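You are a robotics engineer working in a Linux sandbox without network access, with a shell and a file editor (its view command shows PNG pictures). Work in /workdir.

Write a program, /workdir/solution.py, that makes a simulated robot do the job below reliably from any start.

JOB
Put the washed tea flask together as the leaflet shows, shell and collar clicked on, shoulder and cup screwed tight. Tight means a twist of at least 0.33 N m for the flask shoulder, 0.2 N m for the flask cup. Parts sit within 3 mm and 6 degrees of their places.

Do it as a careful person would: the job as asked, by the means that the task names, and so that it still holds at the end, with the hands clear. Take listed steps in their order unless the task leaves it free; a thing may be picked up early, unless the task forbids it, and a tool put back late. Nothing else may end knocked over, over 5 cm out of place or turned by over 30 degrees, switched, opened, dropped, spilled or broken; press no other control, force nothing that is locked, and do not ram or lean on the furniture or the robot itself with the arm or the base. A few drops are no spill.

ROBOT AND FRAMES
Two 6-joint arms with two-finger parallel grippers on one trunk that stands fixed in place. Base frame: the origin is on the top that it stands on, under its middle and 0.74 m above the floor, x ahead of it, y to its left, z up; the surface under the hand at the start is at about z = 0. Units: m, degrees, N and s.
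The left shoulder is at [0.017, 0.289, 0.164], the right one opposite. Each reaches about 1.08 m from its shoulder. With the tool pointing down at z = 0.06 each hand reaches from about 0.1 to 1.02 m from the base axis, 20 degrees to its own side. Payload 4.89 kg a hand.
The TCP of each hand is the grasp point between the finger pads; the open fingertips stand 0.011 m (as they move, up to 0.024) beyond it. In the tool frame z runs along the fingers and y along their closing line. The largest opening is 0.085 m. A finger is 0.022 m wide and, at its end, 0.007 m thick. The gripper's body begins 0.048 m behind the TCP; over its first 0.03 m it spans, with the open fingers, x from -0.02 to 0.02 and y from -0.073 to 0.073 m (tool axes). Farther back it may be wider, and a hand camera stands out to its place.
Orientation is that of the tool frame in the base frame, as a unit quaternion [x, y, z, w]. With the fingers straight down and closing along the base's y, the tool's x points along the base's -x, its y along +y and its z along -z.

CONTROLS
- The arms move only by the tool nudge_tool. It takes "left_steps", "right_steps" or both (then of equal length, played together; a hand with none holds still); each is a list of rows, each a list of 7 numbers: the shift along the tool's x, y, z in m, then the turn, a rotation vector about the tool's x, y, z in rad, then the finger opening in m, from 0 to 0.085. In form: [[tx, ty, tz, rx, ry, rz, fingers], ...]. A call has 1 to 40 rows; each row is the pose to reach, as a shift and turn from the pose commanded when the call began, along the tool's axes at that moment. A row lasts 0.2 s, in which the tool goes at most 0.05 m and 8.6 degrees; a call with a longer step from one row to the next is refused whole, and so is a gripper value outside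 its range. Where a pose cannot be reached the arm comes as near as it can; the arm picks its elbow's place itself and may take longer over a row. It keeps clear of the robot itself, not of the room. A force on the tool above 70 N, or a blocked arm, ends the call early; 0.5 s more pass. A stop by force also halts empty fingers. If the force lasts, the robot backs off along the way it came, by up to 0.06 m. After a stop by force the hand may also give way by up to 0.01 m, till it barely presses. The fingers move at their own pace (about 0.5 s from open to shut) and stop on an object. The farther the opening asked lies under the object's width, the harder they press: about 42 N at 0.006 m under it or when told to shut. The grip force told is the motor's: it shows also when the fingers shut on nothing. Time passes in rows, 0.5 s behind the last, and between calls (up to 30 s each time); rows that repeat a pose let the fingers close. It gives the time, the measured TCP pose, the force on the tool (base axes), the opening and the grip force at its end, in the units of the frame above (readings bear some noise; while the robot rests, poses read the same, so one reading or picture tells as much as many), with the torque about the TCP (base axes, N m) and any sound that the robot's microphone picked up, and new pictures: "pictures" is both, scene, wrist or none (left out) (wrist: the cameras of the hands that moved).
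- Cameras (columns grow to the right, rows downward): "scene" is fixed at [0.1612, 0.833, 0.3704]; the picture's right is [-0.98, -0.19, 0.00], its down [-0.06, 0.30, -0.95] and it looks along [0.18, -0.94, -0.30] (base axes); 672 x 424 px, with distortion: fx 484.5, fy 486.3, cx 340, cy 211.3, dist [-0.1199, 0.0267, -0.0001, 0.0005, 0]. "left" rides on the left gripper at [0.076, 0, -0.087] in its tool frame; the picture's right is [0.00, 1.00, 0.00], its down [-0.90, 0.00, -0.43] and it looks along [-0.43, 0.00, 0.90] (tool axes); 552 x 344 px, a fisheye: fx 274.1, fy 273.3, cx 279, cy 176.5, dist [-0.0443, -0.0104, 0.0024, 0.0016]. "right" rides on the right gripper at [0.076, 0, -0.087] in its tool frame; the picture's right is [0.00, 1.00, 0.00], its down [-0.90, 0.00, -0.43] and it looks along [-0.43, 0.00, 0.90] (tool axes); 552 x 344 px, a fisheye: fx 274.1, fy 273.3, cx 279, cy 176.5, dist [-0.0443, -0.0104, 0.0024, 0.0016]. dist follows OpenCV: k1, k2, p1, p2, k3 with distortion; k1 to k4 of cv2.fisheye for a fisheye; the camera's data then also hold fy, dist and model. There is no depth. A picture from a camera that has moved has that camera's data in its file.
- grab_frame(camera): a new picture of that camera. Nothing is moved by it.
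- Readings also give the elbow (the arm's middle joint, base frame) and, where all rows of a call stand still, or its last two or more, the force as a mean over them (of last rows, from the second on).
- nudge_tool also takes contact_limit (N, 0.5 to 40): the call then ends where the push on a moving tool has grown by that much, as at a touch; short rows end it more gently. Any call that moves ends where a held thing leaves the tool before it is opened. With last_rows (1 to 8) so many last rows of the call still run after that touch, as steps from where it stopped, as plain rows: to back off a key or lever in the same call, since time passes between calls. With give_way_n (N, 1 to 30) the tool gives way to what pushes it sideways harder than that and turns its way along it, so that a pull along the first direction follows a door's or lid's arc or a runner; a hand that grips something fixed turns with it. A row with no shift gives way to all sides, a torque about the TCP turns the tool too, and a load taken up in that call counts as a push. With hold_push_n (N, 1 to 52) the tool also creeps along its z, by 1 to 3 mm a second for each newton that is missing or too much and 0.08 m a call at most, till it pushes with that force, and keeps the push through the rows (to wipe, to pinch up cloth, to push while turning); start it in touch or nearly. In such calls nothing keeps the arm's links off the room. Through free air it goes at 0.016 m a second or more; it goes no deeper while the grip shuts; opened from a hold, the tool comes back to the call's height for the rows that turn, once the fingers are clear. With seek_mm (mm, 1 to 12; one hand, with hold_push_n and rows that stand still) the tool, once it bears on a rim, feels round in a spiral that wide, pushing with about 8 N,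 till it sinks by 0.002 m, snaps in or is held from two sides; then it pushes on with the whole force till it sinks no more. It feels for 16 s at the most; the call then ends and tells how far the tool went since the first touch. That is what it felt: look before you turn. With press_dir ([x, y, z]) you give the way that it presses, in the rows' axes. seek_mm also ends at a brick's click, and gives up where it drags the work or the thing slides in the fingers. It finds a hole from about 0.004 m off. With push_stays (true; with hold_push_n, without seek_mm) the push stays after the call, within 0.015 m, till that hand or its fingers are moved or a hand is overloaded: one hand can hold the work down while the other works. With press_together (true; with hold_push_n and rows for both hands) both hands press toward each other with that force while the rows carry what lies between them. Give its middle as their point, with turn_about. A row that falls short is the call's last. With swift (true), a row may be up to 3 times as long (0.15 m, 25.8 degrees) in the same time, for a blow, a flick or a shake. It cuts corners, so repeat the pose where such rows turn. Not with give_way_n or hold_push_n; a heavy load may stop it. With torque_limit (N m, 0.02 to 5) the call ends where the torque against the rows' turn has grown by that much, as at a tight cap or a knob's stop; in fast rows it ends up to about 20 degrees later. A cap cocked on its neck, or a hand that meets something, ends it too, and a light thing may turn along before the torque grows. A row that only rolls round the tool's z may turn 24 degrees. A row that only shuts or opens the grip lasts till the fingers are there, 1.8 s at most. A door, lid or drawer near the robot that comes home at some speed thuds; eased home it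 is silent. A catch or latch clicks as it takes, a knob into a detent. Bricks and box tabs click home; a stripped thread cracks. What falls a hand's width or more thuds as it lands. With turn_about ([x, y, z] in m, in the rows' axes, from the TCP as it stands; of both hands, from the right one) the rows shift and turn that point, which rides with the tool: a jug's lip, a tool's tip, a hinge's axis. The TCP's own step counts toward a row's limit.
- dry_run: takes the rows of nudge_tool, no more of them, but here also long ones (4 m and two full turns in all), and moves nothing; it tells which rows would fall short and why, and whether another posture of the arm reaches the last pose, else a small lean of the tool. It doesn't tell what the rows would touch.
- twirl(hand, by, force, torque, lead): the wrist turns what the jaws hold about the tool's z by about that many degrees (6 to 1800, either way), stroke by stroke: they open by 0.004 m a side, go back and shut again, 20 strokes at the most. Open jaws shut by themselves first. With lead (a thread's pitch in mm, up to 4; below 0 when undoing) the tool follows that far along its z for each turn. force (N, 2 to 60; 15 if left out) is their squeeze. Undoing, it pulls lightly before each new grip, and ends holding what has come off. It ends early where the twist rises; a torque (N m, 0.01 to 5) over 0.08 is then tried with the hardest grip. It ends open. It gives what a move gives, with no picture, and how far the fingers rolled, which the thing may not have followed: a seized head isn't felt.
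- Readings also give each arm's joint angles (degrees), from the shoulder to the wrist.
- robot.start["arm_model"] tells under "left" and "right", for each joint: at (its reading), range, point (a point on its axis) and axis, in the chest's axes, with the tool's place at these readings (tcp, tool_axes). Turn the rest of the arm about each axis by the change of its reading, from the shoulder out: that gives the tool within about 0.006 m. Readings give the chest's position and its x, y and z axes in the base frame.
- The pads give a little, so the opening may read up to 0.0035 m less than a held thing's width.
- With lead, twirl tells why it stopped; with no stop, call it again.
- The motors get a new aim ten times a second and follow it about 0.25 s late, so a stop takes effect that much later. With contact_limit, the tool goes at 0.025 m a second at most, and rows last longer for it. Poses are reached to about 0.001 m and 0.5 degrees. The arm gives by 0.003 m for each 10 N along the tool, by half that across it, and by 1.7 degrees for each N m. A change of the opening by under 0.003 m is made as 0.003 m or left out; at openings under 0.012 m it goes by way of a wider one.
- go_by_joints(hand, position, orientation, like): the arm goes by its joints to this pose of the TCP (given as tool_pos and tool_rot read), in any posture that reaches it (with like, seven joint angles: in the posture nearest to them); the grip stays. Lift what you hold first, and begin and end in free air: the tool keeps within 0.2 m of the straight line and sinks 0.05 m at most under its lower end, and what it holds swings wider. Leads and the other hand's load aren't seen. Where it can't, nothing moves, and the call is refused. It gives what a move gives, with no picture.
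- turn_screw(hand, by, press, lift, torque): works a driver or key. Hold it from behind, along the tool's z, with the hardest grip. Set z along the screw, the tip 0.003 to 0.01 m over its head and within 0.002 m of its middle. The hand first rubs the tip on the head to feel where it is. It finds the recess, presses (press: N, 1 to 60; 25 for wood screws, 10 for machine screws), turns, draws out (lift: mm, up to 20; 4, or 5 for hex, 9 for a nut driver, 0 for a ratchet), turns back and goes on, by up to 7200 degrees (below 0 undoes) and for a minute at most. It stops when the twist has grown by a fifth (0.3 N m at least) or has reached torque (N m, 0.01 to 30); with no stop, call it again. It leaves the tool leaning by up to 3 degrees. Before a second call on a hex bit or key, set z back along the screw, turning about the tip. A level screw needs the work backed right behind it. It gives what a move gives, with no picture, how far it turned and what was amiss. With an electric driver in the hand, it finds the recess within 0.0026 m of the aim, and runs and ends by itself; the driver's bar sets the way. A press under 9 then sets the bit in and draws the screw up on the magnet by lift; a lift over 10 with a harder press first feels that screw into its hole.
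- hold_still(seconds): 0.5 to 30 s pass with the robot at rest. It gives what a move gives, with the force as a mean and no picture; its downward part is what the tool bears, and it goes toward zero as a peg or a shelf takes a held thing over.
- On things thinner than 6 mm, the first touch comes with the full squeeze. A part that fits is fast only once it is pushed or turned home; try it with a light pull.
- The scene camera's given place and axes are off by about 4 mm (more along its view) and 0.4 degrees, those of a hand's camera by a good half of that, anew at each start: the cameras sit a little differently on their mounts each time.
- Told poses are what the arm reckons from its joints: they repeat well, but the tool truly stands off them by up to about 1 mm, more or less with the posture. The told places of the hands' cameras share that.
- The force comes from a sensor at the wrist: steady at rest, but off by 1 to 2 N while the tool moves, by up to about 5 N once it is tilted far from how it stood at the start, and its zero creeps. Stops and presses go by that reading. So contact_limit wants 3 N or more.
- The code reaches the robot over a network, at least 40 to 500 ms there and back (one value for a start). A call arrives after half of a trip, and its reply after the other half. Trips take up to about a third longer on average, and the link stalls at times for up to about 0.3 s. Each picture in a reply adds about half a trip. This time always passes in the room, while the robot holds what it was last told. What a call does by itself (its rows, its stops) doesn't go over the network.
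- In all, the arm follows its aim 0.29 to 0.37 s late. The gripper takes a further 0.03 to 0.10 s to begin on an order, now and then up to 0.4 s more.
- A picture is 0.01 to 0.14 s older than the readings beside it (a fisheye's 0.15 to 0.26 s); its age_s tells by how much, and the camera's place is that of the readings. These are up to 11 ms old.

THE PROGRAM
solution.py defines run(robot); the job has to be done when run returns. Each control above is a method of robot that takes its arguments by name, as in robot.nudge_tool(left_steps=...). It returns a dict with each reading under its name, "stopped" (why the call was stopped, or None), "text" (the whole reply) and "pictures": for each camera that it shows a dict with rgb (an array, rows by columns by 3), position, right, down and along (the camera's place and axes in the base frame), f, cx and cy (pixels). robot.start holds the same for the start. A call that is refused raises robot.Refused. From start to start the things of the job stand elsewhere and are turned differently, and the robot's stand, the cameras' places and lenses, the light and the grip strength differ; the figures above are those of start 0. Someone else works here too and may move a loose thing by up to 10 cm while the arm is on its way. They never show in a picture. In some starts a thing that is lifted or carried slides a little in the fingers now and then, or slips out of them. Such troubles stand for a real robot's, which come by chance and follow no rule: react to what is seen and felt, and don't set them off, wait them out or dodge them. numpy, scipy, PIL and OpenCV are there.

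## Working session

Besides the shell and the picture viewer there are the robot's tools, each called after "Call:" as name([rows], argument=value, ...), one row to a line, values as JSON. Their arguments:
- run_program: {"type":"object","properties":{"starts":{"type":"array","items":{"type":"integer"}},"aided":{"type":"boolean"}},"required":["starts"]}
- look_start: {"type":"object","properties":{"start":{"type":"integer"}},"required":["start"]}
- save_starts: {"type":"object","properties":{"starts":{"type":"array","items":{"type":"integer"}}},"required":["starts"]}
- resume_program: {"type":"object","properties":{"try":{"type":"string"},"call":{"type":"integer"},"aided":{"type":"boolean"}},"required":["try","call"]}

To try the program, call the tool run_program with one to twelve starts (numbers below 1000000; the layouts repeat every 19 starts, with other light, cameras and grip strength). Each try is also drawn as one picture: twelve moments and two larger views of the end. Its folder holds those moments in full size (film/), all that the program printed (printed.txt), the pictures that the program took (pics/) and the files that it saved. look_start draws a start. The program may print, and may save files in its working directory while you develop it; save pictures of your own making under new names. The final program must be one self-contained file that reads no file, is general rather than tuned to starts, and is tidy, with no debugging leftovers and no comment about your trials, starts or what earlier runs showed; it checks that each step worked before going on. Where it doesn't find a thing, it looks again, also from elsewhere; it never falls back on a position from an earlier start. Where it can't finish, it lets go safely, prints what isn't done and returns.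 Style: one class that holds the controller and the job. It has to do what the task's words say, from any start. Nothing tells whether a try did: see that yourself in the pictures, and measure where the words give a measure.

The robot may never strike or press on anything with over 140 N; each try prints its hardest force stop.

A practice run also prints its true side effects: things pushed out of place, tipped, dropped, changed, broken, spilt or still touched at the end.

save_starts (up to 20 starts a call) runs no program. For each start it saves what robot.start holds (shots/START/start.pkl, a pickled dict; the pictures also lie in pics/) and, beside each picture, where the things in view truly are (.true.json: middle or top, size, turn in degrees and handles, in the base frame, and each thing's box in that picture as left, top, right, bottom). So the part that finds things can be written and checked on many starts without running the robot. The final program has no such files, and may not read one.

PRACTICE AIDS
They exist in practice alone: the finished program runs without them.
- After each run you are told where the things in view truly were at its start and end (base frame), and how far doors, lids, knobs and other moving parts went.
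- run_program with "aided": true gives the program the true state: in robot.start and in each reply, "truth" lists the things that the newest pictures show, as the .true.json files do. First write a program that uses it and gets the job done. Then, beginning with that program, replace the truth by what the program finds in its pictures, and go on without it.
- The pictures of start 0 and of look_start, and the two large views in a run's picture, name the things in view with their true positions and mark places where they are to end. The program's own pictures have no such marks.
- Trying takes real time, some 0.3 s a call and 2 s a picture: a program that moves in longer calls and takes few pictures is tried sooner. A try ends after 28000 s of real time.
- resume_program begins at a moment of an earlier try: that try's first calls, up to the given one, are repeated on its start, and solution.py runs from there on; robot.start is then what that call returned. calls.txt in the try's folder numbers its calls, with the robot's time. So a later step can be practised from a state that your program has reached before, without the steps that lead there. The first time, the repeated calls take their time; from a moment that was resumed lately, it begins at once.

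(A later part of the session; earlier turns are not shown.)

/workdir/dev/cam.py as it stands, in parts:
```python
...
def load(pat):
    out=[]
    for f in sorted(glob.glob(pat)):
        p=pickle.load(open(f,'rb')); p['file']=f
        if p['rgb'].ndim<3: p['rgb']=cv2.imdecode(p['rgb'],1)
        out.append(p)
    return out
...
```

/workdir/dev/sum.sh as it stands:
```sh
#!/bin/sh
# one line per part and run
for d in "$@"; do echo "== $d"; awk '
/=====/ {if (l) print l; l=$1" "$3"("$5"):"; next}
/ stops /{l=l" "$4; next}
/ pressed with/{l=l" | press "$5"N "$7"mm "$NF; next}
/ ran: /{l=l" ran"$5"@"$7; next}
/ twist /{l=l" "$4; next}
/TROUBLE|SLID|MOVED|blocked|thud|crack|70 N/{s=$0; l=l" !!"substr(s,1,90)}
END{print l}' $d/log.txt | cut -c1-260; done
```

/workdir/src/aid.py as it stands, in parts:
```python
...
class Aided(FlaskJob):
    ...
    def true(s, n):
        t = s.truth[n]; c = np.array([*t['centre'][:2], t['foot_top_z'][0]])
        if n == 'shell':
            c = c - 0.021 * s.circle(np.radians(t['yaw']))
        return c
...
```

```bash
cd /workdir; sed -n 330,680p src/main.py
```

```text
        self.settle(hand, above, rotation)
        if self.offset(self.look(hand), name) > 0.003:
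            raise RuntimeError(f"the {name} is no longer where it was")
        self.reach_round(hand, name, position[2])
        width = self.close_on(hand, name)
        position, rotation = self.pose(hand)
        bottom = rotation.inv().apply(place - position)
        bottom[1] = -wall * MM
        self.held = dict(hand=hand, name=name, bottom=bottom, axes=rotation.inv(), width=width,
                         origin=self.places.pop(name))
        self.see_grip(hand, wall != 0)
        if self.shift(hand, 0.02 * UP, step=0.008):
            raise RuntimeError(f"the {name} did not come up with the hand")

    def carry_pose(self, bottom, spin):
        """The pose of the TCP that stands the held part upright at a place, turned about its axis."""
        axes = self.held["axes"]
        rotation = Rotation.from_euler("z", spin, degrees=True) * axes.inv()
        return bottom - rotation.apply(self.held["bottom"]), rotation

    def held_place(self, hand):
        position, rotation = self.pose(hand)
        return position + rotation.apply(self.held["bottom"])

    def held_height(self, hand):
        return self.held_place(hand)[2] - self.places["foot"][2]

    def let_go(self, hand, idle):
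        self.unload(hand, idle)
        held, self.held = self.held, None
        self.grip(hand, self.room_for(held["name"]))
        self.shift(hand, (PARTS[held["name"]]["depth"] * MM + 0.015) * UP, step=0.01)

    def set_down(self, hand, spot):
        position, rotation = self.carry_pose(spot, 0)
        self.travel(hand, position + 0.02 * UP, rotation)
        idle = self.push(hand)
        self.feel_down(hand, position[2] - 0.005, 0.008)
        self.places[self.held["name"]] = np.array([*self.held_place(hand)[:2], spot[2]])
        self.let_go(hand, idle)

    def fetch(self, hand, name):
        """Picks a part up. The seal goes on only from upright fingers, so it may need a better spot first."""
        self.locate(hand, name)
        self.pick(hand, name)
        if name == "seal" and self.held["axes"].apply(UP)[2] > -0.995:
            self.set_down(hand, self.free_spot(hand, self.held["origin"]))
            self.locate(hand, name)
            self.pick(hand, name)

    def free_spot(self, hand, near):
        """A spot with room round it, near a place and far enough from the arm's own base for upright fingers."""
        spots = near + np.array([[x, y, 0] for x in np.arange(0, 0.16, 0.01) for y in np.arange(-0.12, 0.13, 0.01)])
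        things = self.obstacles()
        room = (np.linalg.norm(spots[:, None, :2] - things[:, :2], axis=2) - things[:, 2]).min(1)
        merit = np.minimum(room, 0.07) - 0.2 * np.linalg.norm(spots - near, axis=1)
        merit[np.linalg.norm(spots[:, :2] - ARM_AXES[hand], axis=1) < 0.29] = -1
        return spots[np.argmax(merit)]

    def choose_spin(self, hand, name, target):
        if name == "shell":
            return 180 - self.handle
        position, rotation = self.carry_pose(target, 0)
        return -self.yaw(hand, position, rotation)

    def line_up(self, hand, name, spin):
        """Brings the held part over the flask, with a last look at both."""
        for _ in range(3):
            yaw = self.yaw(hand, *self.carry_pose(self.places["foot"], spin))
            self.travel(hand, *self.view_pose(hand, "foot", yaw))
            if self.offset(self.look(hand), "foot") > 0.0015:
                self.locate(hand, "foot")
            entry = self.places["foot"] + PARTS[name]["entry"] * MM * UP
            self.travel(hand, *self.carry_pose(entry + 0.018 * UP, spin))
            picture = self.look(hand)
            self.see_slide(picture)
            if name != "pad" or self.offset(picture, "foot") < 0.003:
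                self.settle(hand, *self.carry_pose(entry + 0.006 * UP, spin))
                return
        raise RuntimeError("the flask is no longer where it was")

    def set_in(self, hand, name):
        """Lowers the held part onto the flask till it rests where it should, and lets go."""
        spin = self.choose_spin(hand, name, self.places["foot"])
        self.line_up(hand, name, spin)
        idle = self.push(hand)
        rest = PARTS[name]["rest"] * MM
        shifts = [np.zeros(3), *(0.0012 * self.circle(np.arange(6) * np.pi / 3)),
                  *(0.0025 * self.circle(np.arange(8) * np.pi / 4))]
        for shift in shifts:
            if shift.any():
                height = self.held_height(hand)
                self.unload(hand, idle)
                self.shift(hand, 0.003 * UP)
                self.settle(hand, *self.carry_pose(self.places["foot"] + shift + (height + 0.003) * UP, spin))
            home = self.pose(hand)[0][2] - self.held_height(hand) + rest
            if self.held_height(hand) < rest + 0.03 or not self.feel_down(hand, home + 0.012, step=0.004):
                if not self.feel_down(hand, home - 0.009, 0.012):
                    raise RuntimeError(f"the {name} finds nothing to rest on")
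            self.note(f"{name} stops {1000 * (self.held_height(hand) - rest):.1f} mm over its rest, off {np.round((self.held_place(hand) - self.places['foot'])[:2] / MM, 1)}")
            if self.held_height(hand) > rest + 0.003:
                self.see_slide(self.look(hand))
            if self.held_height(hand) < rest + 0.003:
                self.let_go(hand, idle)
                return
        raise RuntimeError(f"the {name} does not go in")

    def press_home(self, hand, name):
        """Presses on the top of a part with the fingertips and checks that it is down on its seat."""
        part = PARTS[name]
        opening, force = part["press"][0] * MM, part["press"][1]
        rotation = self.downward(self.yaw(hand, *self.pose(hand)))
        top = self.places["foot"] + ((part["seat"] + part["height"]) * MM + self.fingertip(opening)) * UP
        loose = (part["rest"] - part["seat"]) * MM
        self.grip(hand, opening)
        self.follow(hand, [(top + (loose + 0.015) * UP, rotation)])
        self.settle(hand, top + (loose + 0.012) * UP, rotation)
        idle = self.push(hand)
        touched = self.feel_down(hand, top[2] - 0.005, 0.007 + (0 if "twist" in part else loose))
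        if touched and force > 4:
            self.bear_down(hand, force + idle)
        if touched and part.get("clicks") and not self.clicked:
            self.bear_down(hand, 45)
        height = self.pose(hand)[0][2] - top[2]
        self.note(f"{name} pressed with {self.push(hand):.1f} N, {1000 * height:.1f} mm over its seat, clicked {self.clicked}")
        self.unload(hand, idle)
        self.shift(hand, (loose + 0.025) * UP, step=0.01)
        if not touched or height > 0.002:
            raise RuntimeError(f"the {name} is not on its seat")

    def centre_pad(self, hand):
        """Pushes a pad that lies askew on the foot over the peg, by closing the fingers round it twice."""
        width = 2 * PARTS["pad"]["radius"] * MM
        position = self.places["foot"] + (PARTS["foot"]["height"] * MM + self.fingertip(width)) * UP
        self.grip(hand, 0.085)
        for turn in (45, -45):
            self.travel(hand, position + 0.02 * UP, self.downward(self.heading(hand, position) + turn))
            self.reach_round(hand, "pad", position[2])
            self.grip(hand, width + 0.001)
            self.grip(hand, 0.085)
            self.shift(hand, 0.03 * UP, step=0.01)

    def turn(self, hand, name, angles, **limits):
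        """Rolls the shut hand through some angles. Returns whether the twist stopped it."""
        stopped = self.nudge(hand, [[0, 0, 0, 0, 0, np.radians(angle), 0.0] for angle in angles], **limits)
        if self.state[hand + "_grip_width"] < PARTS[name]["width"] * MM - 0.0025:
            raise RuntimeError(f"the {name} slipped in the fingers as it was turned")
        return "torque" in stopped

    def turn_stroke(self, hand, name, heading, zero):
        """Turns the gripped part as far as the wrist goes or till it is tight. Returns the twist."""
        part = PARTS[name]
        self.bear_down(hand, 8, 4)
        room = self.yaw(hand, *self.pose(hand)) - heading + MAX_SWING
        stopped = self.turn(hand, name, [*np.linspace(0, room, 40)[1:], room], hold_push_n=8, torque_limit=0.13)
        twist = self.state[hand + "_torque"][2] - zero
        self.note(f"{name} ran: twist {twist:.2f} yaw {self.yaw(hand, *self.pose(hand)) - heading:.1f} z {1000 * self.pose(hand)[0][2]:.1f} {stopped}")
        if not stopped and twist < 0.12:
            return twist
        self.bear_down(hand, part["push"], 8)
        for _ in range(25):
            if twist >= part["twist"] or self.yaw(hand, *self.pose(hand)) < heading - MAX_SWING - 10:
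                break
            angle = 7 if twist < 0.12 else 3
            self.turn(hand, name, (angle / 2, angle, angle), hold_push_n=part["push"])
            twist = self.state[hand + "_torque"][2] - zero
            self.note(f"{name} twist {twist:.2f} yaw {self.yaw(hand, *self.pose(hand)) - heading:.1f} at {np.round(1000 * self.pose(hand)[0], 1)} push {self.push(hand):.1f}")
        return twist

    def centre_on(self, hand, name):
        """Measures the flask's place afresh by the part that sits loosely on it."""
        self.places[name] = self.places["foot"] + PARTS[name]["rest"] * MM * UP
        self.locate(hand, name)
        self.places["foot"][:2] = self.places.pop(name)[:2]

    def screw_on(self, hand, name):
        part = PARTS[name]
        self.centre_on(hand, name)
        heading = self.heading(hand, self.places["foot"])
        start = self.downward(heading + MAX_SWING)
        position = self.grip_pose(name, self.places["foot"] + part["rest"] * MM * UP, start)
        seated = position[2] - (part["rest"] - part["seat"]) * MM
        self.grip(hand, part["width"] * MM + 0.014)
        self.travel(hand, position + (part["depth"] * MM + 0.015) * UP, start)
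        self.reach_round(hand, name, position[2])
        for _ in range(6):
            idle, zero = self.push(hand), self.state[hand + "_torque"][2]
            self.close_on(hand, name)
            try:
                twist = self.turn_stroke(hand, name, heading, zero)
            finally:
                self.unload(hand, idle)
                self.grip(hand, self.state[hand + "_grip_width"] + 0.014)
            if twist >= part["twist"]:
                break
            now = self.yaw(hand, *self.pose(hand))
            position[2] = max(position[2] - 0.004 * (heading + MAX_SWING - now) / 360, seated)
            self.follow(hand, [(position, self.downward(yaw)) for yaw in np.linspace(now, heading + MAX_SWING, 3)[1:]])
        self.shift(hand, (part["depth"] * MM + 0.025) * UP, step=0.01)
        if twist < part["twist"]:
            raise RuntimeError(f"the {name} does not come tight")

    # ---- the job

    def hand_for(self, name):
        return "left" if self.places[name][1] > self.places["foot"][1] else "right"

    def put_on(self, name):
        self.hand = self.hand_for(name)
        self.park("right" if self.hand == "left" else "left")
        self.clicked = False
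        self.locate(self.hand, "foot")
        self.fetch(self.hand, name)
        self.set_in(self.hand, name)
        self.built.append(name)
        if name == "shell":
            self.handle = 180.0

    def fasten(self, name):
        if "twist" in PARTS[name]:
            self.screw_on(self.hand, name)
        self.press_home(self.hand, name)

    def empty_hands(self):
        if self.held:
            self.set_down(self.held["hand"], self.held["origin"])

    def start_afresh(self):
        self.empty_hands()
        self.survey([name for name in LOOKS if name not in self.built])

    def back_off(self):
        self.park(self.hand)
        self.locate(self.hand, "foot")
        if self.built[-1] == "pad":
            self.centre_pad(self.hand)

    def persist(self, step, name, remedy, tries):
        for left in range(tries - 1, -1, -1):
            try:
                if left < tries - 1:
                    remedy()
                return step(name)
            except (RuntimeError, self.robot.Refused) as trouble:
                self.note(f"TROUBLE {trouble}")
                if not left:
                    raise

    def fit_part(self, name):
        self.persist(self.put_on, name, self.start_afresh, 5)
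        self.persist(self.fasten, name, self.back_off, 3)

    def run(self):
        to_do = list(PARTS)[1:]
        try:
            for hand in PARKING:
                self.shift(hand, max(0.36 - self.pose(hand)[0][2], 0.001) * UP)
            self.survey(list(LOOKS))
            while to_do:
                self.fit_part(to_do[0])
                to_do.pop(0)
        except (RuntimeError, self.robot.Refused) as trouble:
            print(f"Stopped because {trouble}. Not fitted: {', '.join(to_do)}.")
        for step in (self.empty_hands, lambda: self.park("left"), lambda: self.park("right")):
            try:
                step()
            except (RuntimeError, self.robot.Refused) as trouble:
                print(f"While clearing the hands: {trouble}.")
        if not to_do:
            print("The flask is put together.")

    # ---- pictures

    def camera(self, picture):
        """The place and axes of the camera, corrected for how it sits on its mount."""
        mount = self.mounts[picture["hand"]]
        return (picture["position"] + picture["axes"] @ mount[:3],
                picture["axes"] @ Rotation.from_rotvec(mount[3:]).as_matrix())

    def unsure(self, hand):
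        """How little is known of a camera's mount: 2 at first, 0 once it has seen a few things."""
        return int(np.sqrt(np.trace(self.doubts[hand][:2, :2])) / 0.0012)

    @staticmethod
    def lens(picture, rays):
        aside = np.maximum(np.hypot(rays[..., 0], rays[..., 1]), 1e-9)
        angle = np.arctan2(aside, rays[..., 2])
        scale = angle * np.polyval([*picture["dist"][::-1], 1], angle ** 2) / aside
        return rays[..., :2] * scale[..., None] * [picture["f"], picture["fy"]] + [picture["cx"], picture["cy"]]

    def project(self, picture, points):
        eye, axes = self.camera(picture)
        return self.lens(picture, (points - eye) @ axes)

    @staticmethod
    def sample(picture, pixels):
        grid = pixels.astype(np.float32).reshape(len(pixels), -1, 2)
        colours = cv2.remap(picture["image"], grid, None, cv2.INTER_CUBIC, borderMode=cv2.BORDER_REPLICATE)
        return np.maximum(colours, 0).reshape(*pixels.shape[:-1], 3)

    def in_view(self, picture, points, pixels):
        """Whether points lie in the picture and not behind the fingers."""
        rows, columns = picture["image"].shape[:2]
        seen = np.all((pixels > [30, 4]) & (pixels < [columns - 30, rows - 20]), axis=-1)
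        position, rotation = picture["tool"]
        rays = (points - position) @ rotation.as_matrix() - CAMERA
        for x in (0.013, 0.0, -0.013):
            along = (x - CAMERA[0]) / np.minimum(rays[..., 0], -1e-6)
            outside = np.abs(rays[..., 1] * along) - picture["opening"] / 2
            depth = CAMERA[2] + rays[..., 2] * along
            back = self.fingertip(picture["opening"]) + 0.003 - depth
            finger = (back > 0) & (outside > -0.002) & (outside < 0.013 + 0.6 * back)
            seen &= ~((along < 1) & (finger | (depth < -0.035)))
        if picture["load"]:
            bottom, part = picture["load"]
            eye, rays = picture["position"], points - picture["position"]
            for height in bottom[2] + np.linspace(0, part["height"] * MM, 4):
                crossing = eye + rays * (height - eye[2]) / rays[..., 2:]
                seen &= np.linalg.norm((crossing - bottom)[..., :2], axis=-1) > part["radius"] * MM + 0.003
        return seen

    @staticmethod
    def exposed(rims, points, eye):
        """Whether points on the rims of a part are clear of its higher rims, all in the part's own axes."""
        clear = np.ones(points.shape[:2], bool)
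        for radius, height in rims:
            along = (height - points[..., 2]) / (eye[2] - points[..., 2])
            reach = np.linalg.norm(points[..., :2] + along[..., None] * (eye[:2] - points[..., :2]), axis=-1)
            alike = (rims[:, :1] * radius > 0)
            clear &= ~(alike & (along > 1e-6) & (reach * np.sign(radius) < radius + 0.0007))
        return clear

    @staticmethod
    def common_shift(strengths, normals, slack):
        """How far along each normal the edges lie under the one shift, of some pixels at most, that meets most."""
        grid = np.arange(-slack, slack + 0.1, 0.5)
        shifts = np.stack(np.meshgrid(grid, grid), -1).reshape(-1, 2)
        lengths = np.linalg.norm(shifts, axis=1)
        along = normals @ shifts[lengths <= slack].T
        met = np.take_along_axis(strengths, np.int32(4 * along + strengths.shape[1] / 2), 1).sum(0)
        return along[:, np.argmax(met * (1 - 0.02 * lengths[lengths <= slack]))]

    def edges(self, picture, rims, place, reach):
        """Finds, sector by sector, the edge in the picture within some pixels of each rim."""
        angles = (np.arange(24)[:, None] + np.linspace(-0.4, 0.4, 5)) * np.pi / 12
        own = np.abs(rims[:, 0, None, None, None]) * self.circle(angles) + rims[:, 1, None, None, None] * UP
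        points = own + place
        pixels = self.project(picture, points)
        tangents = self.project(picture, points + 1e-4 * self.circle(angles + np.pi / 2)) - pixels
        normals = tangents[..., ::-1] * [1, -1] / np.linalg.norm(tangents, axis=-1, keepdims=True)
        steps = np.arange(-reach - 1, reach + 1.01, 0.25)
```

```bash
cd /workdir; sed -n 680,984p src/main.py
```

```text
        steps = np.arange(-reach - 1, reach + 1.01, 0.25)
        profiles = self.sample(picture, pixels[..., None, :] + steps[:, None] * normals[..., None, :]).mean(2)
        seen = self.in_view(picture, points, pixels).all(2)
        seen &= self.exposed(rims, own[:, :, 2], picture["position"] - place)
        points, normals, profiles, steps = points[seen][:, 2], normals[seen][:, 2], profiles[seen], steps[3:-3]
        slopes = np.linalg.norm(profiles[:, 4:] - profiles[:, :-4], axis=-1)
        slopes /= np.sqrt(profiles.mean((1, 2)) + 20)[:, None]
        before, at, after = slopes[:, :-2], slopes[:, 1:-1], slopes[:, 2:]
        window = min(reach, 2)
        expected = self.common_shift(at / (at + 1.5), normals, reach - window)
        merit = at * (at >= before) * (at >= after) * np.exp(-((steps - expected[:, None]) / window) ** 2)
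        best = merit.argmax(1)[:, None]
        before, at, after, merit = (np.take_along_axis(v, best, 1)[:, 0] for v in (before, at, after, merit))
        offsets = steps[best[:, 0]] + 0.125 * (before - after) / np.minimum(before - 2 * at + after, -1e-6)
        return points, normals, offsets, (merit > 0) * at ** 2 / (at ** 2 + 0.36)

    def fit(self, pictures, rims, place, spread, learn=False):
        """Moves the rims of a part onto the edges in the pictures, all of one camera.

        The spread tells how far its place may be off along x, y and z. Returns the share of the rims
        that the pictures bear out and the place. The camera's mount is refined along with it.
        """
        hand = pictures[0]["hand"]
        mount = self.mounts[hand]
        prior = np.diag(np.r_[np.zeros(6), 1 / np.maximum(spread, 1e-6) ** 2])
        prior[:6, :6] = np.linalg.inv(self.doubts[hand])
        change, centre = np.zeros(9), place
        for reach in (4 + 4 * self.unsure(hand), 3, 2, 1.5, 1.5):
            slopes, offsets, weights = [], [], []
            for picture in pictures:
                points, normals, offset, weight = self.edges(picture, rims, centre, reach)
                eye, view = self.camera(picture)
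                rays = (points - eye) @ view
                moved = self.lens(picture, rays[:, None] + 1e-5 * np.eye(3)) - self.lens(picture, rays)[:, None]
                slope = (moved * normals[:, None]).sum(2) / 1e-5
                slopes.append(np.c_[-slope, np.cross(slope, rays), slope @ view.T])
                offsets.append(offset)
                weights.append(weight)
            slopes, offsets, weights = map(np.concatenate, (slopes, offsets, weights))
            step = np.zeros(9)
            for scale in (reach, reach / 2, reach / 4, reach / 4):
                trust = weights ** 2 / (1 + ((offsets - slopes @ step) / scale) ** 2)
                known = prior + slopes.T * trust @ slopes
                step = np.linalg.solve(known, slopes.T * trust @ offsets - prior @ change)
            change += step
            centre = place + change[6:]
            self.mounts[hand] = mount + change[:6]
        support = (weights * (np.abs(offsets - slopes @ step) < 0.5)).sum() / (len(weights) + 4)
        if learn and support > 0.5:
            self.doubts[hand] = np.linalg.inv(known)[:6, :6] + np.diag([0.0001] * 3 + [0.0003] * 3) ** 2
        else:
            self.mounts[hand] = mount
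        return support, centre

    @staticmethod
    def directions(image):
        """The directions of the edges in an image as doubled angles, shorter where an edge is faint."""
        down, right = np.gradient(np.sqrt(image + 10), axis=(0, 1))
        field = ((right + 1j * down) ** 2).sum(2)
        return field / (np.abs(field) + 0.09)

    def top_view(self, picture):
        """The edges in the picture that the camera would take if it looked straight down."""
        if "top" not in picture:
            grid = np.arange(-260, 261) / 260
            rays = np.stack([*np.meshgrid(grid, grid), -np.ones((521, 521))], -1)
            pixels = self.lens(picture, rays @ picture["axes"])
            seen = self.in_view(picture, picture["position"] + rays, pixels) & (np.linalg.norm(rays, axis=2) < 1.45)
            field = self.directions(self.sample(picture, pixels)) * seen
            picture["top"] = [layer.astype(np.float32) for layer in (field.real, field.imag, seen)]
        return picture["top"]

    def ring_votes(self, pictures, rims, corner, size):
        """For each cell of a millimetre grid on the counter, how well the pictures show such rims there."""
        rims = rims[rims[:, 1] > 0.005]
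        votes, looks = 0, 0.5 * len(rims)
        for picture in pictures:
            eye, axes = self.camera(picture)
            slack = 1 + 2 * self.unsure(picture["hand"])
            for radius, height in rims:
                drop = eye[2] - corner[2] - height
                wide = 260 * abs(radius) / drop
                grid = np.arange(-int(wide) - 3, int(wide) + 4)
                spokes = grid + 1j * grid[:, None]
                ring = np.exp(-(np.abs(spokes) - wide) ** 2 / 0.72)
                ring = ring / ring.sum() * np.exp(2j * np.angle(spokes))
                cosine, sine, seen = (cv2.filter2D(layer, -1, kernel, borderType=cv2.BORDER_CONSTANT) for layer, kernel
                                      in zip(self.top_view(picture), (ring.real, ring.imag, np.abs(ring))))
                plane = np.c_[[MM, 0, 0], [0, MM, 0], corner + height * UP - eye]
                warp = np.array([[260, 0, -260], [0, 260, -260], [0, 0, -1]]) @ picture["axes"] @ axes.T @ plane
                vote, seen = (cv2.warpPerspective(layer, warp, size, flags=cv2.INTER_LINEAR | cv2.WARP_INVERSE_MAP)
                              for layer in (cv2.dilate(cosine + sine, np.ones((slack, slack))), seen))
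                votes, looks = votes + vote, looks + seen
        return votes / looks

    # ---- looking

    def view_pose(self, hand, name, yaw):
        """A pose from which the hand's camera looks nearly straight down on a part."""
        rims = self.rims(name)
        radius = np.abs(rims[:, 0]).max()
        top = self.places[name] + rims[:, 1].max() * UP
        rotation = self.downward(yaw)
        position = top + (0.04 + radius) * UP
        for _ in range(2):
            ahead = CAMERA[0] - max(radius + 0.01 - 0.15 * (position[2] - CAMERA[2] - top[2]), 0)
            position[:2] = (top - rotation.apply([ahead, 0, 0]))[:2]
            position[2] = max(position[2], self.floor(hand, position, rotation))
        return position, rotation

    def views(self, hand, name):
        """Two poses to see a part from, as near to opposite as the arm can reach."""
        place = self.places[name]
        heading = self.heading(hand, place)
        outward = np.degrees(np.arctan2(*(place[:2] - ARM_AXES[hand])[::-1]))
        first = 1 if self.yaw(hand, *self.pose(hand)) > heading else -1
        for side in (first, -first):
            for yaw, rise in ((heading + side * 90, 0), (outward + side * 55, 0.03), (outward + side * 25, 0.1)):
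                position, rotation = self.view_pose(hand, name, yaw)
                if self.reaches(hand, position + rise * UP, rotation):
                    yield position + rise * UP, rotation
                    break

    def look(self, hand):
        self.state = self.robot.hold_still(seconds=0.5)
        picture = dict(self.robot.grab_frame(camera=hand)["pictures"][hand])
        axes = np.stack([picture["right"], picture["down"], picture["along"]], 1)
        position, rotation = self.pose(hand)
        picture.update(hand=hand, tool=(position, rotation), opening=self.state[hand + "_grip_width"],
                       position=position + rotation.apply(CAMERA), axes=Rotation.from_matrix(axes).as_matrix(),
                       image=cv2.GaussianBlur(picture["rgb"].astype(np.float32), (0, 0), 0.6), load=None)
        if self.holds(hand):
            picture["load"] = self.held_place(hand), PARTS[self.held["name"]]
        return picture

    def looks(self, name):
        return STAGES[self.built[-1]] if name == "foot" else LOOKS[name]

    def rims(self, name):
        return MM * np.array(self.looks(name)["rims"])

    def coloured(self, pictures, name, place):
        """Whether a thing at that place has the right kind of colour: warm or neutral."""
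        radius, height = self.looks(name)["face"]
        points = place + MM * (radius * self.circle(np.arange(24) * np.pi / 12) + height * UP)
        colours = []
        for picture in pictures:
            pixels = self.project(picture, points)
            colours += list(self.sample(picture, pixels)[self.in_view(picture, points, pixels)] + 3)
        return bool(colours) and (np.median([r / b for r, _, b in colours]) > 1.45) == self.looks(name)["warm"]

    def find(self, pictures, name):
        """Searches the pictures for a thing, away from the things already known. Returns whether it is there."""
        rims = self.rims(name)
        corner = np.array([0.1, -0.6, 0.0 if name == "foot" else TRAY])
        votes = self.ring_votes(pictures, rims, corner, (540, 1200))
        for x, y, radius, _ in self.bodies([name]):
            cell = np.int32(([x, y] - corner[:2]) / MM)
            cv2.circle(votes, cell, int(radius / MM + PARTS[name]["radius"] - 12), 0, -1)
        for _ in range(8):
            _, score, _, cell = cv2.minMaxLoc(votes)
            cv2.circle(votes, cell, 15, 0, -1)
            place = corner + MM * np.array([*cell, 0])
            top = place + rims[:, 1].max() * UP
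            steep = [p for p in pictures if np.linalg.norm((top - p["position"])[:2]) < 0.8 * (p["position"] - top)[2]]
            self.note(f"candidate {name} {place} {score:.2f} views {len(steep)}")
            if not steep or not self.coloured(steep, name, place):
                continue
            fits = []
            for hand in PARKING:
                own = [p for p in steep if p["hand"] == hand]
                if own:
                    fits.append((len(own), *self.fit(own, rims, place, (0.01, 0.01, 0.003), learn=True)))
            _, support, place = max(fits, key=lambda f: f[0])
            self.note(f"   fitted {place} {support:.2f}")
            if support > 0.3:
                self.places[name] = np.array([*place[:2], corner[2]])
                return True
        return False

    def find_handle(self, pictures):
        """The direction from the shell in which the pictures show a dark bar."""
        angles = np.radians(np.arange(0, 360, 4))
        along, across = self.circle(angles)[:, None, None], self.circle(angles + np.pi / 2)[:, None, None]
        course = MM * np.array([(56, 95), (62, 95), (68, 95), (74, 94), (80, 88), (83, 75), (83, 60)])
        points = (self.places["shell"] + course[:, None, :1] * along + course[:, None, 1:] * UP
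                  + MM * np.array([-10, -3, 0, 3, 10])[:, None] * across)
        darkness, looks = 0, 10
        for picture in pictures:
            pixels = self.project(picture, points)
            seen = self.in_view(picture, points, pixels).all(2)
            light = np.log(self.sample(picture, pixels).max(3) + 10)
            dip = np.minimum(light[..., 0], light[..., 4]) - light[..., 1:4].mean(2)
            darkness, looks = darkness + (np.clip(dip, -0.2, 0.5) * seen).sum(1), looks + seen.sum(1)
        return np.degrees(angles[np.argmax(darkness / looks)])

    def survey_poses(self, hand, rise):
        side = 1 if hand == "left" else -1
        for x, y, yaw in ((0.45, 0.36, 0), (0.45, 0.18, 0), (0.45, 0.0, 0), (0.30, 0.02, -90), (0.28, 0.18, 0), (0.30, 0.34, 90)):
            rotation = self.downward(side * yaw, 12)
            yield np.array([x, side * y, 0.43 + rise]) - rotation.apply(CAMERA), rotation

    def survey(self, names):
        """Looks over the counter with the empty hands till the things named are found."""
        hands = [hand for hand in PARKING if not self.holds(hand)]
        for hand in PARKING:
            self.park(hand)
        for rise in (0.0, 0.05, 0.025):
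            pictures = []
            for hand in hands:
                for pose in self.survey_poses(hand, rise):
                    self.travel(hand, *pose)
                    pictures.append(self.look(hand))
                self.park(hand)
            for name in names:
                self.places.pop(name, None)
            for name in names:
                if self.find(pictures, name) and name == "shell":
                    self.handle = self.find_handle(pictures)
            names = [name for name in names if name not in self.places]
            if not names:
                return
        raise RuntimeError(f"the {names[0]} is nowhere to be seen")

    def measure(self, pictures, name, level):
        """The place near its known one at which the pictures show a thing best, and how well."""
        rims = self.rims(name)
        corner = np.array([*(self.places[name][:2] - 0.02), level])
        cell = cv2.minMaxLoc(self.ring_votes(pictures, rims, corner, (41, 41)))[3]
        return self.fit(pictures, rims, corner + MM * np.array([*cell, 0]), LEVEL)

    def offset(self, picture, name):
        """How far from its known place one picture shows a thing; infinite if it doesn't show it."""
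        support, place = self.fit([picture], self.rims(name), self.places[name], LEVEL)
        self.note(f"offset {name} {np.round((place - self.places[name]) / MM, 1)} support {support:.2f}")
        return np.linalg.norm(place - self.places[name]) if support > 0.27 else np.inf

    def levels(self, name):
        """The heights at which a thing may stand near its known place: on the counter, a tray or the flask."""
        if name == "foot":
            return [0.0]
        if np.linalg.norm((self.places[name] - self.places["foot"])[:2]) < 0.03:
            return MM * np.linspace(PARTS[name]["seat"], PARTS[name]["rest"], 3)
        return [TRAY, 0.0]

    def locate(self, hand, name):
        """Measures the place of a thing from two sides, and searches for it if it has gone."""
        for attempt in range(4):
            pictures = []
            for pose in self.views(hand, name):
                self.travel(hand, *pose)
                pictures.append(self.look(hand))
            if not pictures:
                break
            fits = [self.measure(pictures, name, level) for level in self.levels(name)]
            support, place = max(fits, key=lambda fit: fit[0] + 0.05 * (fit[1][2] > TRAY / 2))
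            self.note(f"located {name} support {[round(float(f[0]), 2) for f in fits]} by {np.round((place - self.places[name]) / MM, 1)}")
            if support > 0.33 and self.coloured(pictures, name, place):
                self.places[name] = self.fit(pictures, self.rims(name), place, LEVEL, learn=True)[1]
                if all(self.offset(picture, name) < 0.0015 for picture in pictures):
                    return
            if attempt == 1:
                self.mounts[hand], self.doubts[hand] = np.zeros(6), MOUNT_DOUBT
            self.survey([name])
        raise RuntimeError(f"the {name} cannot be made out")

    def see_grip(self, hand, by_wall):
        """Notes how the part looks in the fingers. One gripped by its wall may have swung aside."""
        held = self.held
        held["picture"] = dict(self.look(hand), load=None)
        if by_wall:
            position, rotation = self.pose(hand)
            support, place = self.fit([held["picture"]], self.rims(held["name"]), self.held_place(hand), (MM, MM, 0))
            self.note(f"in hand flat {held['name']} {np.round(rotation.inv().apply(place - self.held_place(hand)) / MM, 1)} support {support:.2f}")
            held["bottom"] = rotation.inv().apply(place - position)
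        held["gripped"] = held["bottom"]

    def see_slide(self, picture):
        """Allows for how far the held part has slid, by matching its edges with those it showed when gripped."""
        first = self.held["picture"]
        position, rotation = first["tool"]
        place = position + rotation.apply(self.held["gripped"])
        rims = self.rims(self.held["name"])
        spokes = self.circle(np.arange(72) * np.pi / 36)
        own = np.abs(rims[:, :1, None]) * spokes + rims[:, 1:, None] * UP
        bands = own[:, :, None] + spokes[:, None] * np.linspace(-0.002, 0.002, 9)[:, None]
        points = place + bands[self.exposed(rims, own, first["position"] - place)].reshape(-1, 3)
        points = points[self.in_view(first, points, self.project(first, points))]

        def edges_at(field, spots):
            columns, rows = np.int32(self.project(first, spots) + 0.5).T
            return field[rows.clip(0, field.shape[0] - 1), columns.clip(0, field.shape[1] - 1)].T

        before, now = edges_at(self.directions(first["image"]), points), self.directions(picture["image"])
        ahead = np.cross(rotation.apply([0, 1, 0]), -UP)
        slides = np.array([(x, z) for x in np.arange(-15, 16) * 0.0004 for z in np.arange(-6, 36) * 0.0004])
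        likeness = (edges_at(now, points + (slides @ [ahead, -UP])[:, None]) @ before.conj()).real
        merit = likeness / np.sum(np.abs(before) ** 2) - np.abs(slides) @ [20, 4]
        best = slides[merit.argmax()]
        self.note(f"slide {self.held['name']} {np.round(best / MM, 1)} merit {merit.max():.2f} from {merit[15 * 42 + 6]:.2f}")
        self.held["bottom"] = self.held["gripped"] + rotation.inv().apply(best @ [ahead, -UP])


def run(robot):
    FlaskJob(robot).run()
```

```bash
cd /workdir; dev/sum.sh runs/046* | grep -E "==|shoulder|cup" | cut -c1-240; cat src/aid.py; cat mk.sh
```

```text
== runs/046_start126
[536.2] shoulder(320): 0.1 ran0.06@-144.8 ran0.05@-144.8 ran-0.18@24.3 0.36 0.38 0.44 0.47 0.54 | press 1.1N 0.1mm False
[961.0] cup(568): 0.9 ran0.03@-145.1 ran-0.17@-85.9 0.26 0.28 0.30 | press 1.7N 0.3mm False
== runs/046_start128
[421.9] shoulder(251): 0.2 ran0.06@-144.7 ran0.08@-144.9 ran-0.25@23.3 0.45 0.47 0.54 | press 1.3N -0.6mm False
[864.1] cup(493): 0.0 ran0.02@-144.9 ran-0.21@-90.4 0.29 | press 1.8N -0.5mm False
== runs/046_start131
[414.1] shoulder(245): 2.6 ran0.06@-144.7 ran0.08@-144.6 ran-0.20@10.2 0.39 0.44 0.53 | press 1.5N 0.1mm False
[841.0] cup(491): 0.2 ran0.01@-144.8 ran-0.14@-116.2 0.28 | press 2.1N 0.2mm False
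== runs/046_start132
[408.8] shoulder(246): 0.2 ran0.08@-144.5 ran0.08@-144.8 ran-0.20@26.7 0.36 0.37 0.46 0.52 | press 1.8N 0.0mm False
[839.7] cup(491): 0.4 ran0.04@-144.8 ran-0.19@-87.0 0.28 | press 0.8N 0.3mm False
== runs/046_start133
[494.8] shoulder(247): 0.4 ran0.05@-144.8 ran0.08@-144.8 ran-0.21@26.9 0.33 0.43 0.44 0.53 | press 0.6N -0.2mm False
[998.5] cup(496): -0.1 ran0.05@-144.9 ran-0.23@-88.8 0.22 0.14 0.29 | press 1.6N -0.3mm False
== runs/046_start134
[431.9] shoulder(256): 3.0 3.3 0.4 ran0.07@-144.7 ran0.07@-144.6 ran-0.17@25.8 0.28 0.35 0.41 0.44 0.49 | press 0.9N -0.9mm False
[869.9] cup(521): -0.2 ran0.05@-145.0 ran-0.13@-86.8 0.30 | press 0.8N -1.0mm False
== runs/046_start135
[402.9] shoulder(249): 0.3 ran0.09@-144.8 ran0.10@-144.6 ran-0.19@24.9 0.49 | press 1.6N -0.3mm False
[926.9] cup(553): 0.3 ran0.06@-144.9 ran-0.15@-86.4 0.27 0.30 | press 1.5N -0.1mm False
== runs/046_start136
[562.3] shoulder(351): 0.1 ran0.05@-145.0 ran0.08@-145.1 ran-0.08@24.3 0.40 0.42 0.47 0.51 | press 1.5N -0.2mm False
[982.2] cup(603): 0.2 ran0.03@-144.6 ran-0.23@-87.6 0.28 0.32 | press 2.2N -0.0mm False
== runs/046_start137
[404.5] shoulder(245): 0.5 ran0.08@-144.5 ran0.09@-144.8 ran-0.22@25.8 0.35 0.42 0.48 | press 0.8N 0.0mm False
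[865.8] cup(529): 0.6 ran0.04@-144.7 ran-0.23@-87.6 0.30 | press 1.0N -0.2mm False
== runs/046_start138
[397.3] shoulder(248): 0.1 ran0.07@-144.7 ran0.06@-144.7 ran-0.21@24.1 0.51 | press 1.4N -0.3mm False
[816.6] cup(488): 0.4 ran0.00@-145.0 ran-0.17@-84.7 0.24 0.27 0.30 | press 1.7N -0.4mm False


import pickle, sys, time
T0 = time.time()
class Aided(FlaskJob):
    truth = {}
    n = 0
    calls = 0
    limit = 900
    def resume(s, folder, call):
        s.__dict__.update(pickle.load(open(f'/workdir/runs/{folder}/state_{call}.pkl', 'rb')))
        s.n = 100; return s
    log = None
    def note(s, text, loud=False):
        if s.log is None: s.log = open('log.txt', 'w')
        s.log.write(f"[{s.state['time_s']}] {text}\n"); s.log.flush()
        if loud or text.startswith(('TROUBLE', 'MOVED', 'SLID', 'DONE')): print(f"[{s.state['time_s']}] {text}"[:200])
    def nudge(s, hand, rows, **limits):
        try:
            return super().nudge(hand, rows, **limits)
        finally:
            stopped = s.state['stopped']
            heard = [l for l in s.state['text'].splitlines() if l.startswith('heard') or 'out of reach' in l]
            if heard or (stopped and 'as much as was asked' not in stopped):
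                s.note(f"   {hand} {heard} {stopped and stopped[:70]} at {s.state[hand+'_tool_pos']} w {s.state[hand+'_grip_width']} gf {s.state[hand+'_grip_force']}")
    def __init__(s, robot):
        super().__init__(robot)
        outer = s
        class Tap:
            def __getattr__(t, k):
                f = getattr(robot, k)
                if not callable(f) or k == "Refused": return f
                def g(**a):
                    outer.calls += 1
                    if outer.calls > outer.limit or time.time() - T0 > 5000: raise SystemExit('WATCHDOG')
                    outer.rep = f(**a); return outer.rep
                return g
        s.robot = Tap()
    def look(s, hand):
        pic = super().look(hand)
        tag = sys._getframe(1).f_code.co_name + '_' + str(sys._getframe(1).f_locals.get('name', s.held['name'] if s.held else ''))
        tr = s.rep.get('truth', [])
        for t in tr:
            k = t['name'].split()[-1]
            if k in PARTS and k in s.truth and k not in s.built and k in s.places and np.linalg.norm(np.subtract(t['centre'], s.truth[k]['centre'])) > 0.003 or k == 'foot' and k in s.truth and np.linalg.norm(np.subtract(t['centre'], s.truth[k]['centre'])) > 0.003:
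                s.note(f"MOVED {k} {s.truth[k]['centre']} -> {t['centre']} tilt {t['tilt']} ({tag})")
            s.truth[k] = t
        s.n += 1
        d = dict(s.rep['pictures'][hand]); d['truth'] = tr; d['cam'] = hand; d['tag'] = tag; d['time'] = s.state['time_s']
        d['pos'] = s.state[hand+'_tool_pos']; d['rot'] = s.state[hand+'_tool_rot']; d['w'] = s.state[hand+'_grip_width']
        d['built'] = list(s.built); d['held'] = s.held and dict(s.held, axes=s.held['axes'].as_quat(), picture=None)
        d['places'] = dict(s.places); d['mount'] = s.mounts[hand]; d['doubt'] = s.doubts[hand]; d['load'] = pic['load']
        d['rgb'] = cv2.imencode('.png', pic['rgb'])[1]
        pickle.dump(d, open(f'shot_{s.n:03d}_{tag}.pkl', 'wb'))
        s.note(f"shot {s.n} {tag}")
        return pic
    def true(s, n):
        t = s.truth[n]; c = np.array([*t['centre'][:2], t['foot_top_z'][0]])
        if n == 'shell':
            c = c - 0.021 * s.circle(np.radians(t['yaw']))
        return c
    def survey(s, names):
        super().survey(names)
        if s.truth:
            s.note('survey errors ' + ' '.join(f"{n} {np.round((s.places[n]-s.true(n))/MM,1)}" for n in names) + f" handle {s.wrap(s.handle - s.truth['shell']['yaw']):.0f}")
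    def locate(s, hand, name, *a):
        super().locate(hand, name, *a)
        if s.truth:
            s.note(f"locate error {hand} {name} {np.round((s.places[name]-s.true(name))/MM,1)} mount {np.round(s.mounts[hand]*1e3,1)}")
    def report_held(s):
        if s.truth:
            hand = s.held['hand']; n = s.held['name']; p, r = s.pose(hand)
            b = r.inv().apply(s.true(n) - p)
            s.note(f"held {n} true-believed {np.round((b-s.held['bottom'])*1e3,1)} tilt {s.truth[n]['tilt']} w {s.state[hand+'_grip_width']} gf {s.state[hand+'_grip_force']}")
    def see_grip(s, hand, w):
        super().see_grip(hand, w); s.report_held()
    def see_slide(s, picture):
        super().see_slide(picture); s.report_held()
        d = np.linalg.norm(s.held['bottom'] - s.held['gripped'])
        if d > 0.002: s.note(f"SLID {s.held['name']} {d*1e3:.1f}")
    def start_afresh(s):
        s.look(s.hand)
        if s.truth: s.note('TRUTH ' + ' '.join(f"{n} {t['centre']} tilt {t['tilt']}" for n, t in s.truth.items() if n == list(PARTS)[len(s.built)]), True)
        s.note(f"afresh call {s.calls}"); s.keep()
        super().start_afresh()
    def keep(s):
        pickle.dump({k: v for k, v in s.__dict__.items() if k not in ('robot', 'log', 'rep')} | {'truth': s.truth}, open(f'state_{s.calls}.pkl', 'wb'))
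    def fit_part(s, name):
        s.note(f"===== {name} call {s.calls}"); s.keep()
        super().fit_part(name)

def run(robot):
    Aided(robot).run()
#!/bin/sh
# build a practice solution: main + logging wrapper (+ optional experiment)
cd /workdir; cat src/main.py src/aid.py "$@" > solution.py; python -m py_compile solution.py
```

```bash
cd /workdir; grep -h -E "(shell|collar) pressed" runs/046*/log.txt runs/040*/log.txt | cut -c1-120; echo; head -20 runs/046_start126/calls.txt | cut -c1-220; ls runs/046_start126 | grep -v -E "shot_|state_"; cat dev/xbase.py; cat dev/ed.py; awk 'length>120 && !/self.note/ {print FILENAME": "FNR": "length}' src/main.py
```

```text
[368.7] shell pressed with 26.8 N, -0.3 mm over its seat, clicked True
[797.3] collar pressed with 26.0 N, -0.6 mm over its seat, clicked True
[245.6] shell pressed with 26.0 N, -0.8 mm over its seat, clicked True
[689.1] collar pressed with 25.9 N, -1.3 mm over its seat, clicked True
[245.5] shell pressed with 26.3 N, -0.6 mm over its seat, clicked True
[673.8] collar pressed with 26.5 N, -0.5 mm over its seat, clicked True
[245.4] shell pressed with 26.3 N, -0.4 mm over its seat, clicked True
[672.4] collar pressed with 25.1 N, -0.6 mm over its seat, clicked True
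[292.9] shell pressed with 25.2 N, -0.7 mm over its seat, clicked True
[796.2] collar pressed with 25.7 N, -0.9 mm over its seat, clicked True
[251.9] shell pressed with 25.7 N, -1.2 mm over its seat, clicked True
[707.0] collar pressed with 25.2 N, -1.9 mm over its seat, clicked True
[240.5] shell pressed with 25.4 N, -0.7 mm over its seat, clicked True
[655.8] collar pressed with 25.0 N, -1.1 mm over its seat, clicked True
[235.5] shell pressed with 26.3 N, -0.5 mm over its seat, clicked True
[821.3] collar pressed with 26.1 N, -1.1 mm over its seat, clicked True
[244.0] shell pressed with 25.4 N, -0.6 mm over its seat, clicked True
[706.2] collar pressed with 24.8 N, -1.1 mm over its seat, clicked True
[237.8] shell pressed with 25.6 N, -0.8 mm over its seat, clicked True
[653.0] collar pressed with 26.1 N, -1.6 mm over its seat, clicked True
[245.0] shell pressed with 25.7 N, -1.0 mm over its seat, clicked True
[710.3] collar pressed with 25.6 N, -1.5 mm over its seat, clicked True
[257.8] shell pressed with 26.5 N, -0.6 mm over its seat, clicked True
[743.0] collar pressed with 25.5 N, -1.1 mm over its seat, clicked True
[233.7] shell pressed with 25.4 N, -0.7 mm over its seat, clicked True
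[767.7] collar pressed with 25.3 N, -1.0 mm over its seat, clicked True
[239.1] shell pressed with 25.6 N, -0.6 mm over its seat, clicked True

1 1.3 s nudge_tool
2 2.5 s nudge_tool
3 5.8 s nudge_tool
4 8.6 s nudge_tool
5 10.8 s nudge_tool
6 11.9 s hold_still
7 12.1 s grab_frame
8 14.9 s nudge_tool
9 16.0 s hold_still
10 16.2 s grab_frame
11 19.0 s nudge_tool
12 20.1 s hold_still
13 20.3 s grab_frame
14 24.5 s nudge_tool
15 25.6 s hold_still
16 25.8 s grab_frame
17 30.0 s nudge_tool
18 31.1 s hold_still
19 31.3 s grab_frame
20 35.3 s nudge_tool
calls.txt
film
film.png
log.txt
pics
printed.txt
solution.py


def begin(robot, folder, call, h, names=('foot','cup')):
    s = Aided(robot).resume(folder, call); s.state = robot.start
    s.opening[h] = 0.0; s.note = lambda *a: None
    def tell(tag):
        s.look(h); t = s.truth
        print(tag, 'tcp', s.state[h+'_tool_pos'], 'w', s.state[h+'_grip_width'], s.state[h+'_grip_force'], 'F', s.state[h+'_ft_force'], *[(t[n]['centre'], t[n]['tilt']) for n in names])
    return s, tell
class Ed:
    def __init__(s,p='/workdir/src/main.py'): s.p=p; s.t=open(p).read()
    def rep(s,a,b,n=1):
        assert s.t.count(a)>=1,('missing',a)
        assert n==0 or s.t.count(a)==n,(a,s.t.count(a))
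        s.t=s.t.replace(a,b)
    def method(s,name,text):
        i=s.t.index(f'    def {name}(')
        if s.t[:i].endswith('    @staticmethod\n'): i-=len('    @staticmethod\n')
        import re
        m=re.compile(r'\n\n(    def |    @|    # ----|\ndef )').search(s.t,s.t.index(f'    def {name}('))
        s.t=s.t[:i]+(text.strip('\n')+s.t[m.start():] if text else s.t[m.start()+2:])
    def save(s): open(s.p,'w').write(s.t)
src/main.py: 878: 130
```

```bash
cd /workdir; python - <<'E'
import json,glob,numpy as np
F=[]
for s in range(19):
    for f in glob.glob(f'shots/{s}/**/*.true.json',recursive=True):
        d=json.load(open(f))
        d=d if isinstance(d,list) else d.get('things',d)
        for t in d:
            if isinstance(t,dict) and t['name'].endswith('foot'): F.append((s,*t.get('centre',t.get('middle'))[:2])); break
        else: continue
        break
print(np.round(F,3))
E
grep -h MOVED runs/*/log.txt | cut -c1-150 | head -40
```

```text
[[ 0.00e+00  2.87e-01 -5.70e-02]
 [ 1.00e+00  2.88e-01 -8.00e-02]
 [ 2.00e+00  3.50e-01  6.80e-02]
 [ 3.00e+00  2.51e-01 -7.40e-02]
 [ 4.00e+00  3.55e-01  2.20e-02]
 [ 5.00e+00  3.71e-01  5.00e-03]
 [ 6.00e+00  3.36e-01  5.40e-02]
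 [ 7.00e+00  3.54e-01 -2.40e-02]
 [ 8.00e+00  3.40e-01 -8.30e-02]
 [ 9.00e+00  3.01e-01  3.10e-02]
 [ 1.00e+01  3.18e-01  3.00e-03]
 [ 1.10e+01  2.97e-01 -3.40e-02]
 [ 1.20e+01  3.60e-01 -7.20e-02]
 [ 1.30e+01  2.95e-01  2.00e-02]
 [ 1.40e+01  3.45e-01  6.30e-02]
 [ 1.50e+01  3.04e-01 -8.50e-02]
 [ 1.60e+01  3.61e-01  3.00e-02]
 [ 1.70e+01  3.89e-01 -9.40e-02]
 [ 1.80e+01  3.44e-01 -7.90e-02]]
[576.2] MOVED foot [0.287, -0.057, 0.01] -> [0.291, -0.053, 0.01] tilt 0 (locate_foot)
[1184.6] MOVED foot [0.291, -0.053, 0.01] -> [0.301, -0.044, 0.01] tilt 0 (recover_)
[157.5] MOVED pad [0.25, 0.067, 0.014] -> [0.25, 0.064, 0.014] tilt 0 (see_held_pad)
[701.7] MOVED foot [0.29, -0.08, 0.01] -> [0.287, -0.078, 0.01] tilt 0 (locate_foot)
[343.8] MOVED foot [0.251, -0.074, 0.01] -> [0.255, -0.075, 0.01] tilt 0 (recover_shell)
[138.2] MOVED pad [0.224, 0.175, 0.014] -> [0.239, 0.226, 0.014] tilt 0 (pick_pad)
[914.0] MOVED cup [0.396, -0.402, 0.039] -> [0.34, -0.083, 0.219] tilt 0 (tell_)
[916.7] MOVED foot [0.34, -0.083, 0.01] -> [0.343, -0.066, 0.011] tilt 1 (tell_)
[916.7] MOVED cup [0.34, -0.083, 0.219] -> [0.342, -0.071, 0.22] tilt 1 (tell_)
[920.0] MOVED cup [0.342, -0.071, 0.22] -> [0.343, -0.066, 0.219] tilt 0 (tell_)
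[202.5] MOVED shell [0.468, -0.145, 0.072] -> [0.445, -0.226, 0.072] tilt 0 (pick_shell)
[949.5] MOVED foot [0.354, -0.024, 0.01] -> [0.354, -0.017, 0.01] tilt 0 (locate_cup)
[368.3] MOVED pad [0.29, -0.083, 0.028] -> [0.249, 0.067, 0.014] tilt 0 (survey_)
[716.8] MOVED pad [0.29, -0.083, 0.028] -> [0.248, 0.067, 0.014] tilt 0 (survey_)
[1069.3] MOVED pad [0.291, -0.081, 0.028] -> [0.249, 0.067, 0.014] tilt 0 (survey_)
[1422.6] MOVED pad [0.291, -0.082, 0.028] -> [0.25, 0.066, 0.014] tilt 0 (survey_)
[294.2] MOVED pad [0.356, -0.025, 0.028] -> [0.269, 0.11, 0.014] tilt 0 (survey_)
[580.4] MOVED pad [0.355, -0.025, 0.028] -> [0.27, 0.11, 0.014] tilt 0 (survey_)
[866.4] MOVED pad [0.355, -0.026, 0.028] -> [0.269, 0.111, 0.014] tilt 0 (survey_)
[1149.2] MOVED pad [0.356, -0.026, 0.028] -> [0.269, 0.111, 0.014] tilt 0 (survey_)
[318.8] MOVED pad [0.32, 0.001, 0.028] -> [0.225, 0.174, 0.014] tilt 0 (survey_)
[621.1] MOVED pad [0.32, 0.001, 0.028] -> [0.224, 0.174, 0.014] tilt 0 (survey_)
[927.0] MOVED pad [0.32, 0.002, 0.028] -> [0.225, 0.174, 0.014] tilt 0 (survey_)
[1228.8] MOVED pad [0.32, 0.001, 0.028] -> [0.225, 0.175, 0.014] tilt 0 (survey_)
[175.8] MOVED foot [0.318, 0.003, 0.01] -> [0.319, -0.002, 0.01] tilt 0 (run_)
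[227.9] MOVED pad [0.321, -0.012, 0.026] -> [0.322, -0.009, 0.026] tilt 13 (start_afresh_)
[175.8] MOVED foot [0.318, 0.003, 0.01] -> [0.319, -0.002, 0.01] tilt 0 (run_)
[631.9] MOVED foot [0.346, 0.064, 0.01] -> [0.353, 0.057, 0.01] tilt 0 (locate_foot)
[663.5] MOVED foot [0.303, -0.085, 0.01] -> [0.303, -0.082, 0.01] tilt 0 (locate_foot)
[1013.0] MOVED foot [0.303, -0.082, 0.01] -> [0.302, -0.075, 0.01] tilt 0 (locate_cup)
[352.1] MOVED seal [0.306, 0.396, 0.01] -> [0.307, 0.343, 0.01] tilt 0 (locate_seal)
[694.7] MOVED foot [0.361, 0.03, 0.01] -> [0.365, 0.031, 0.01] tilt 0 (locate_foot)
[203.4] MOVED shell [0.424, -0.287, 0.072] -> [0.456, -0.354, 0.072] tilt 0 (pick_shell)
[778.6] MOVED cork [0.378, 0.372, 0.02] -> [0.423, 0.417, 0.02] tilt 0 (pick_cork)
[502.1] MOVED seal [0.192, 0.287, 0.013] -> [0.279, 0.196, 0.01] tilt 0 (locate_seal)
```

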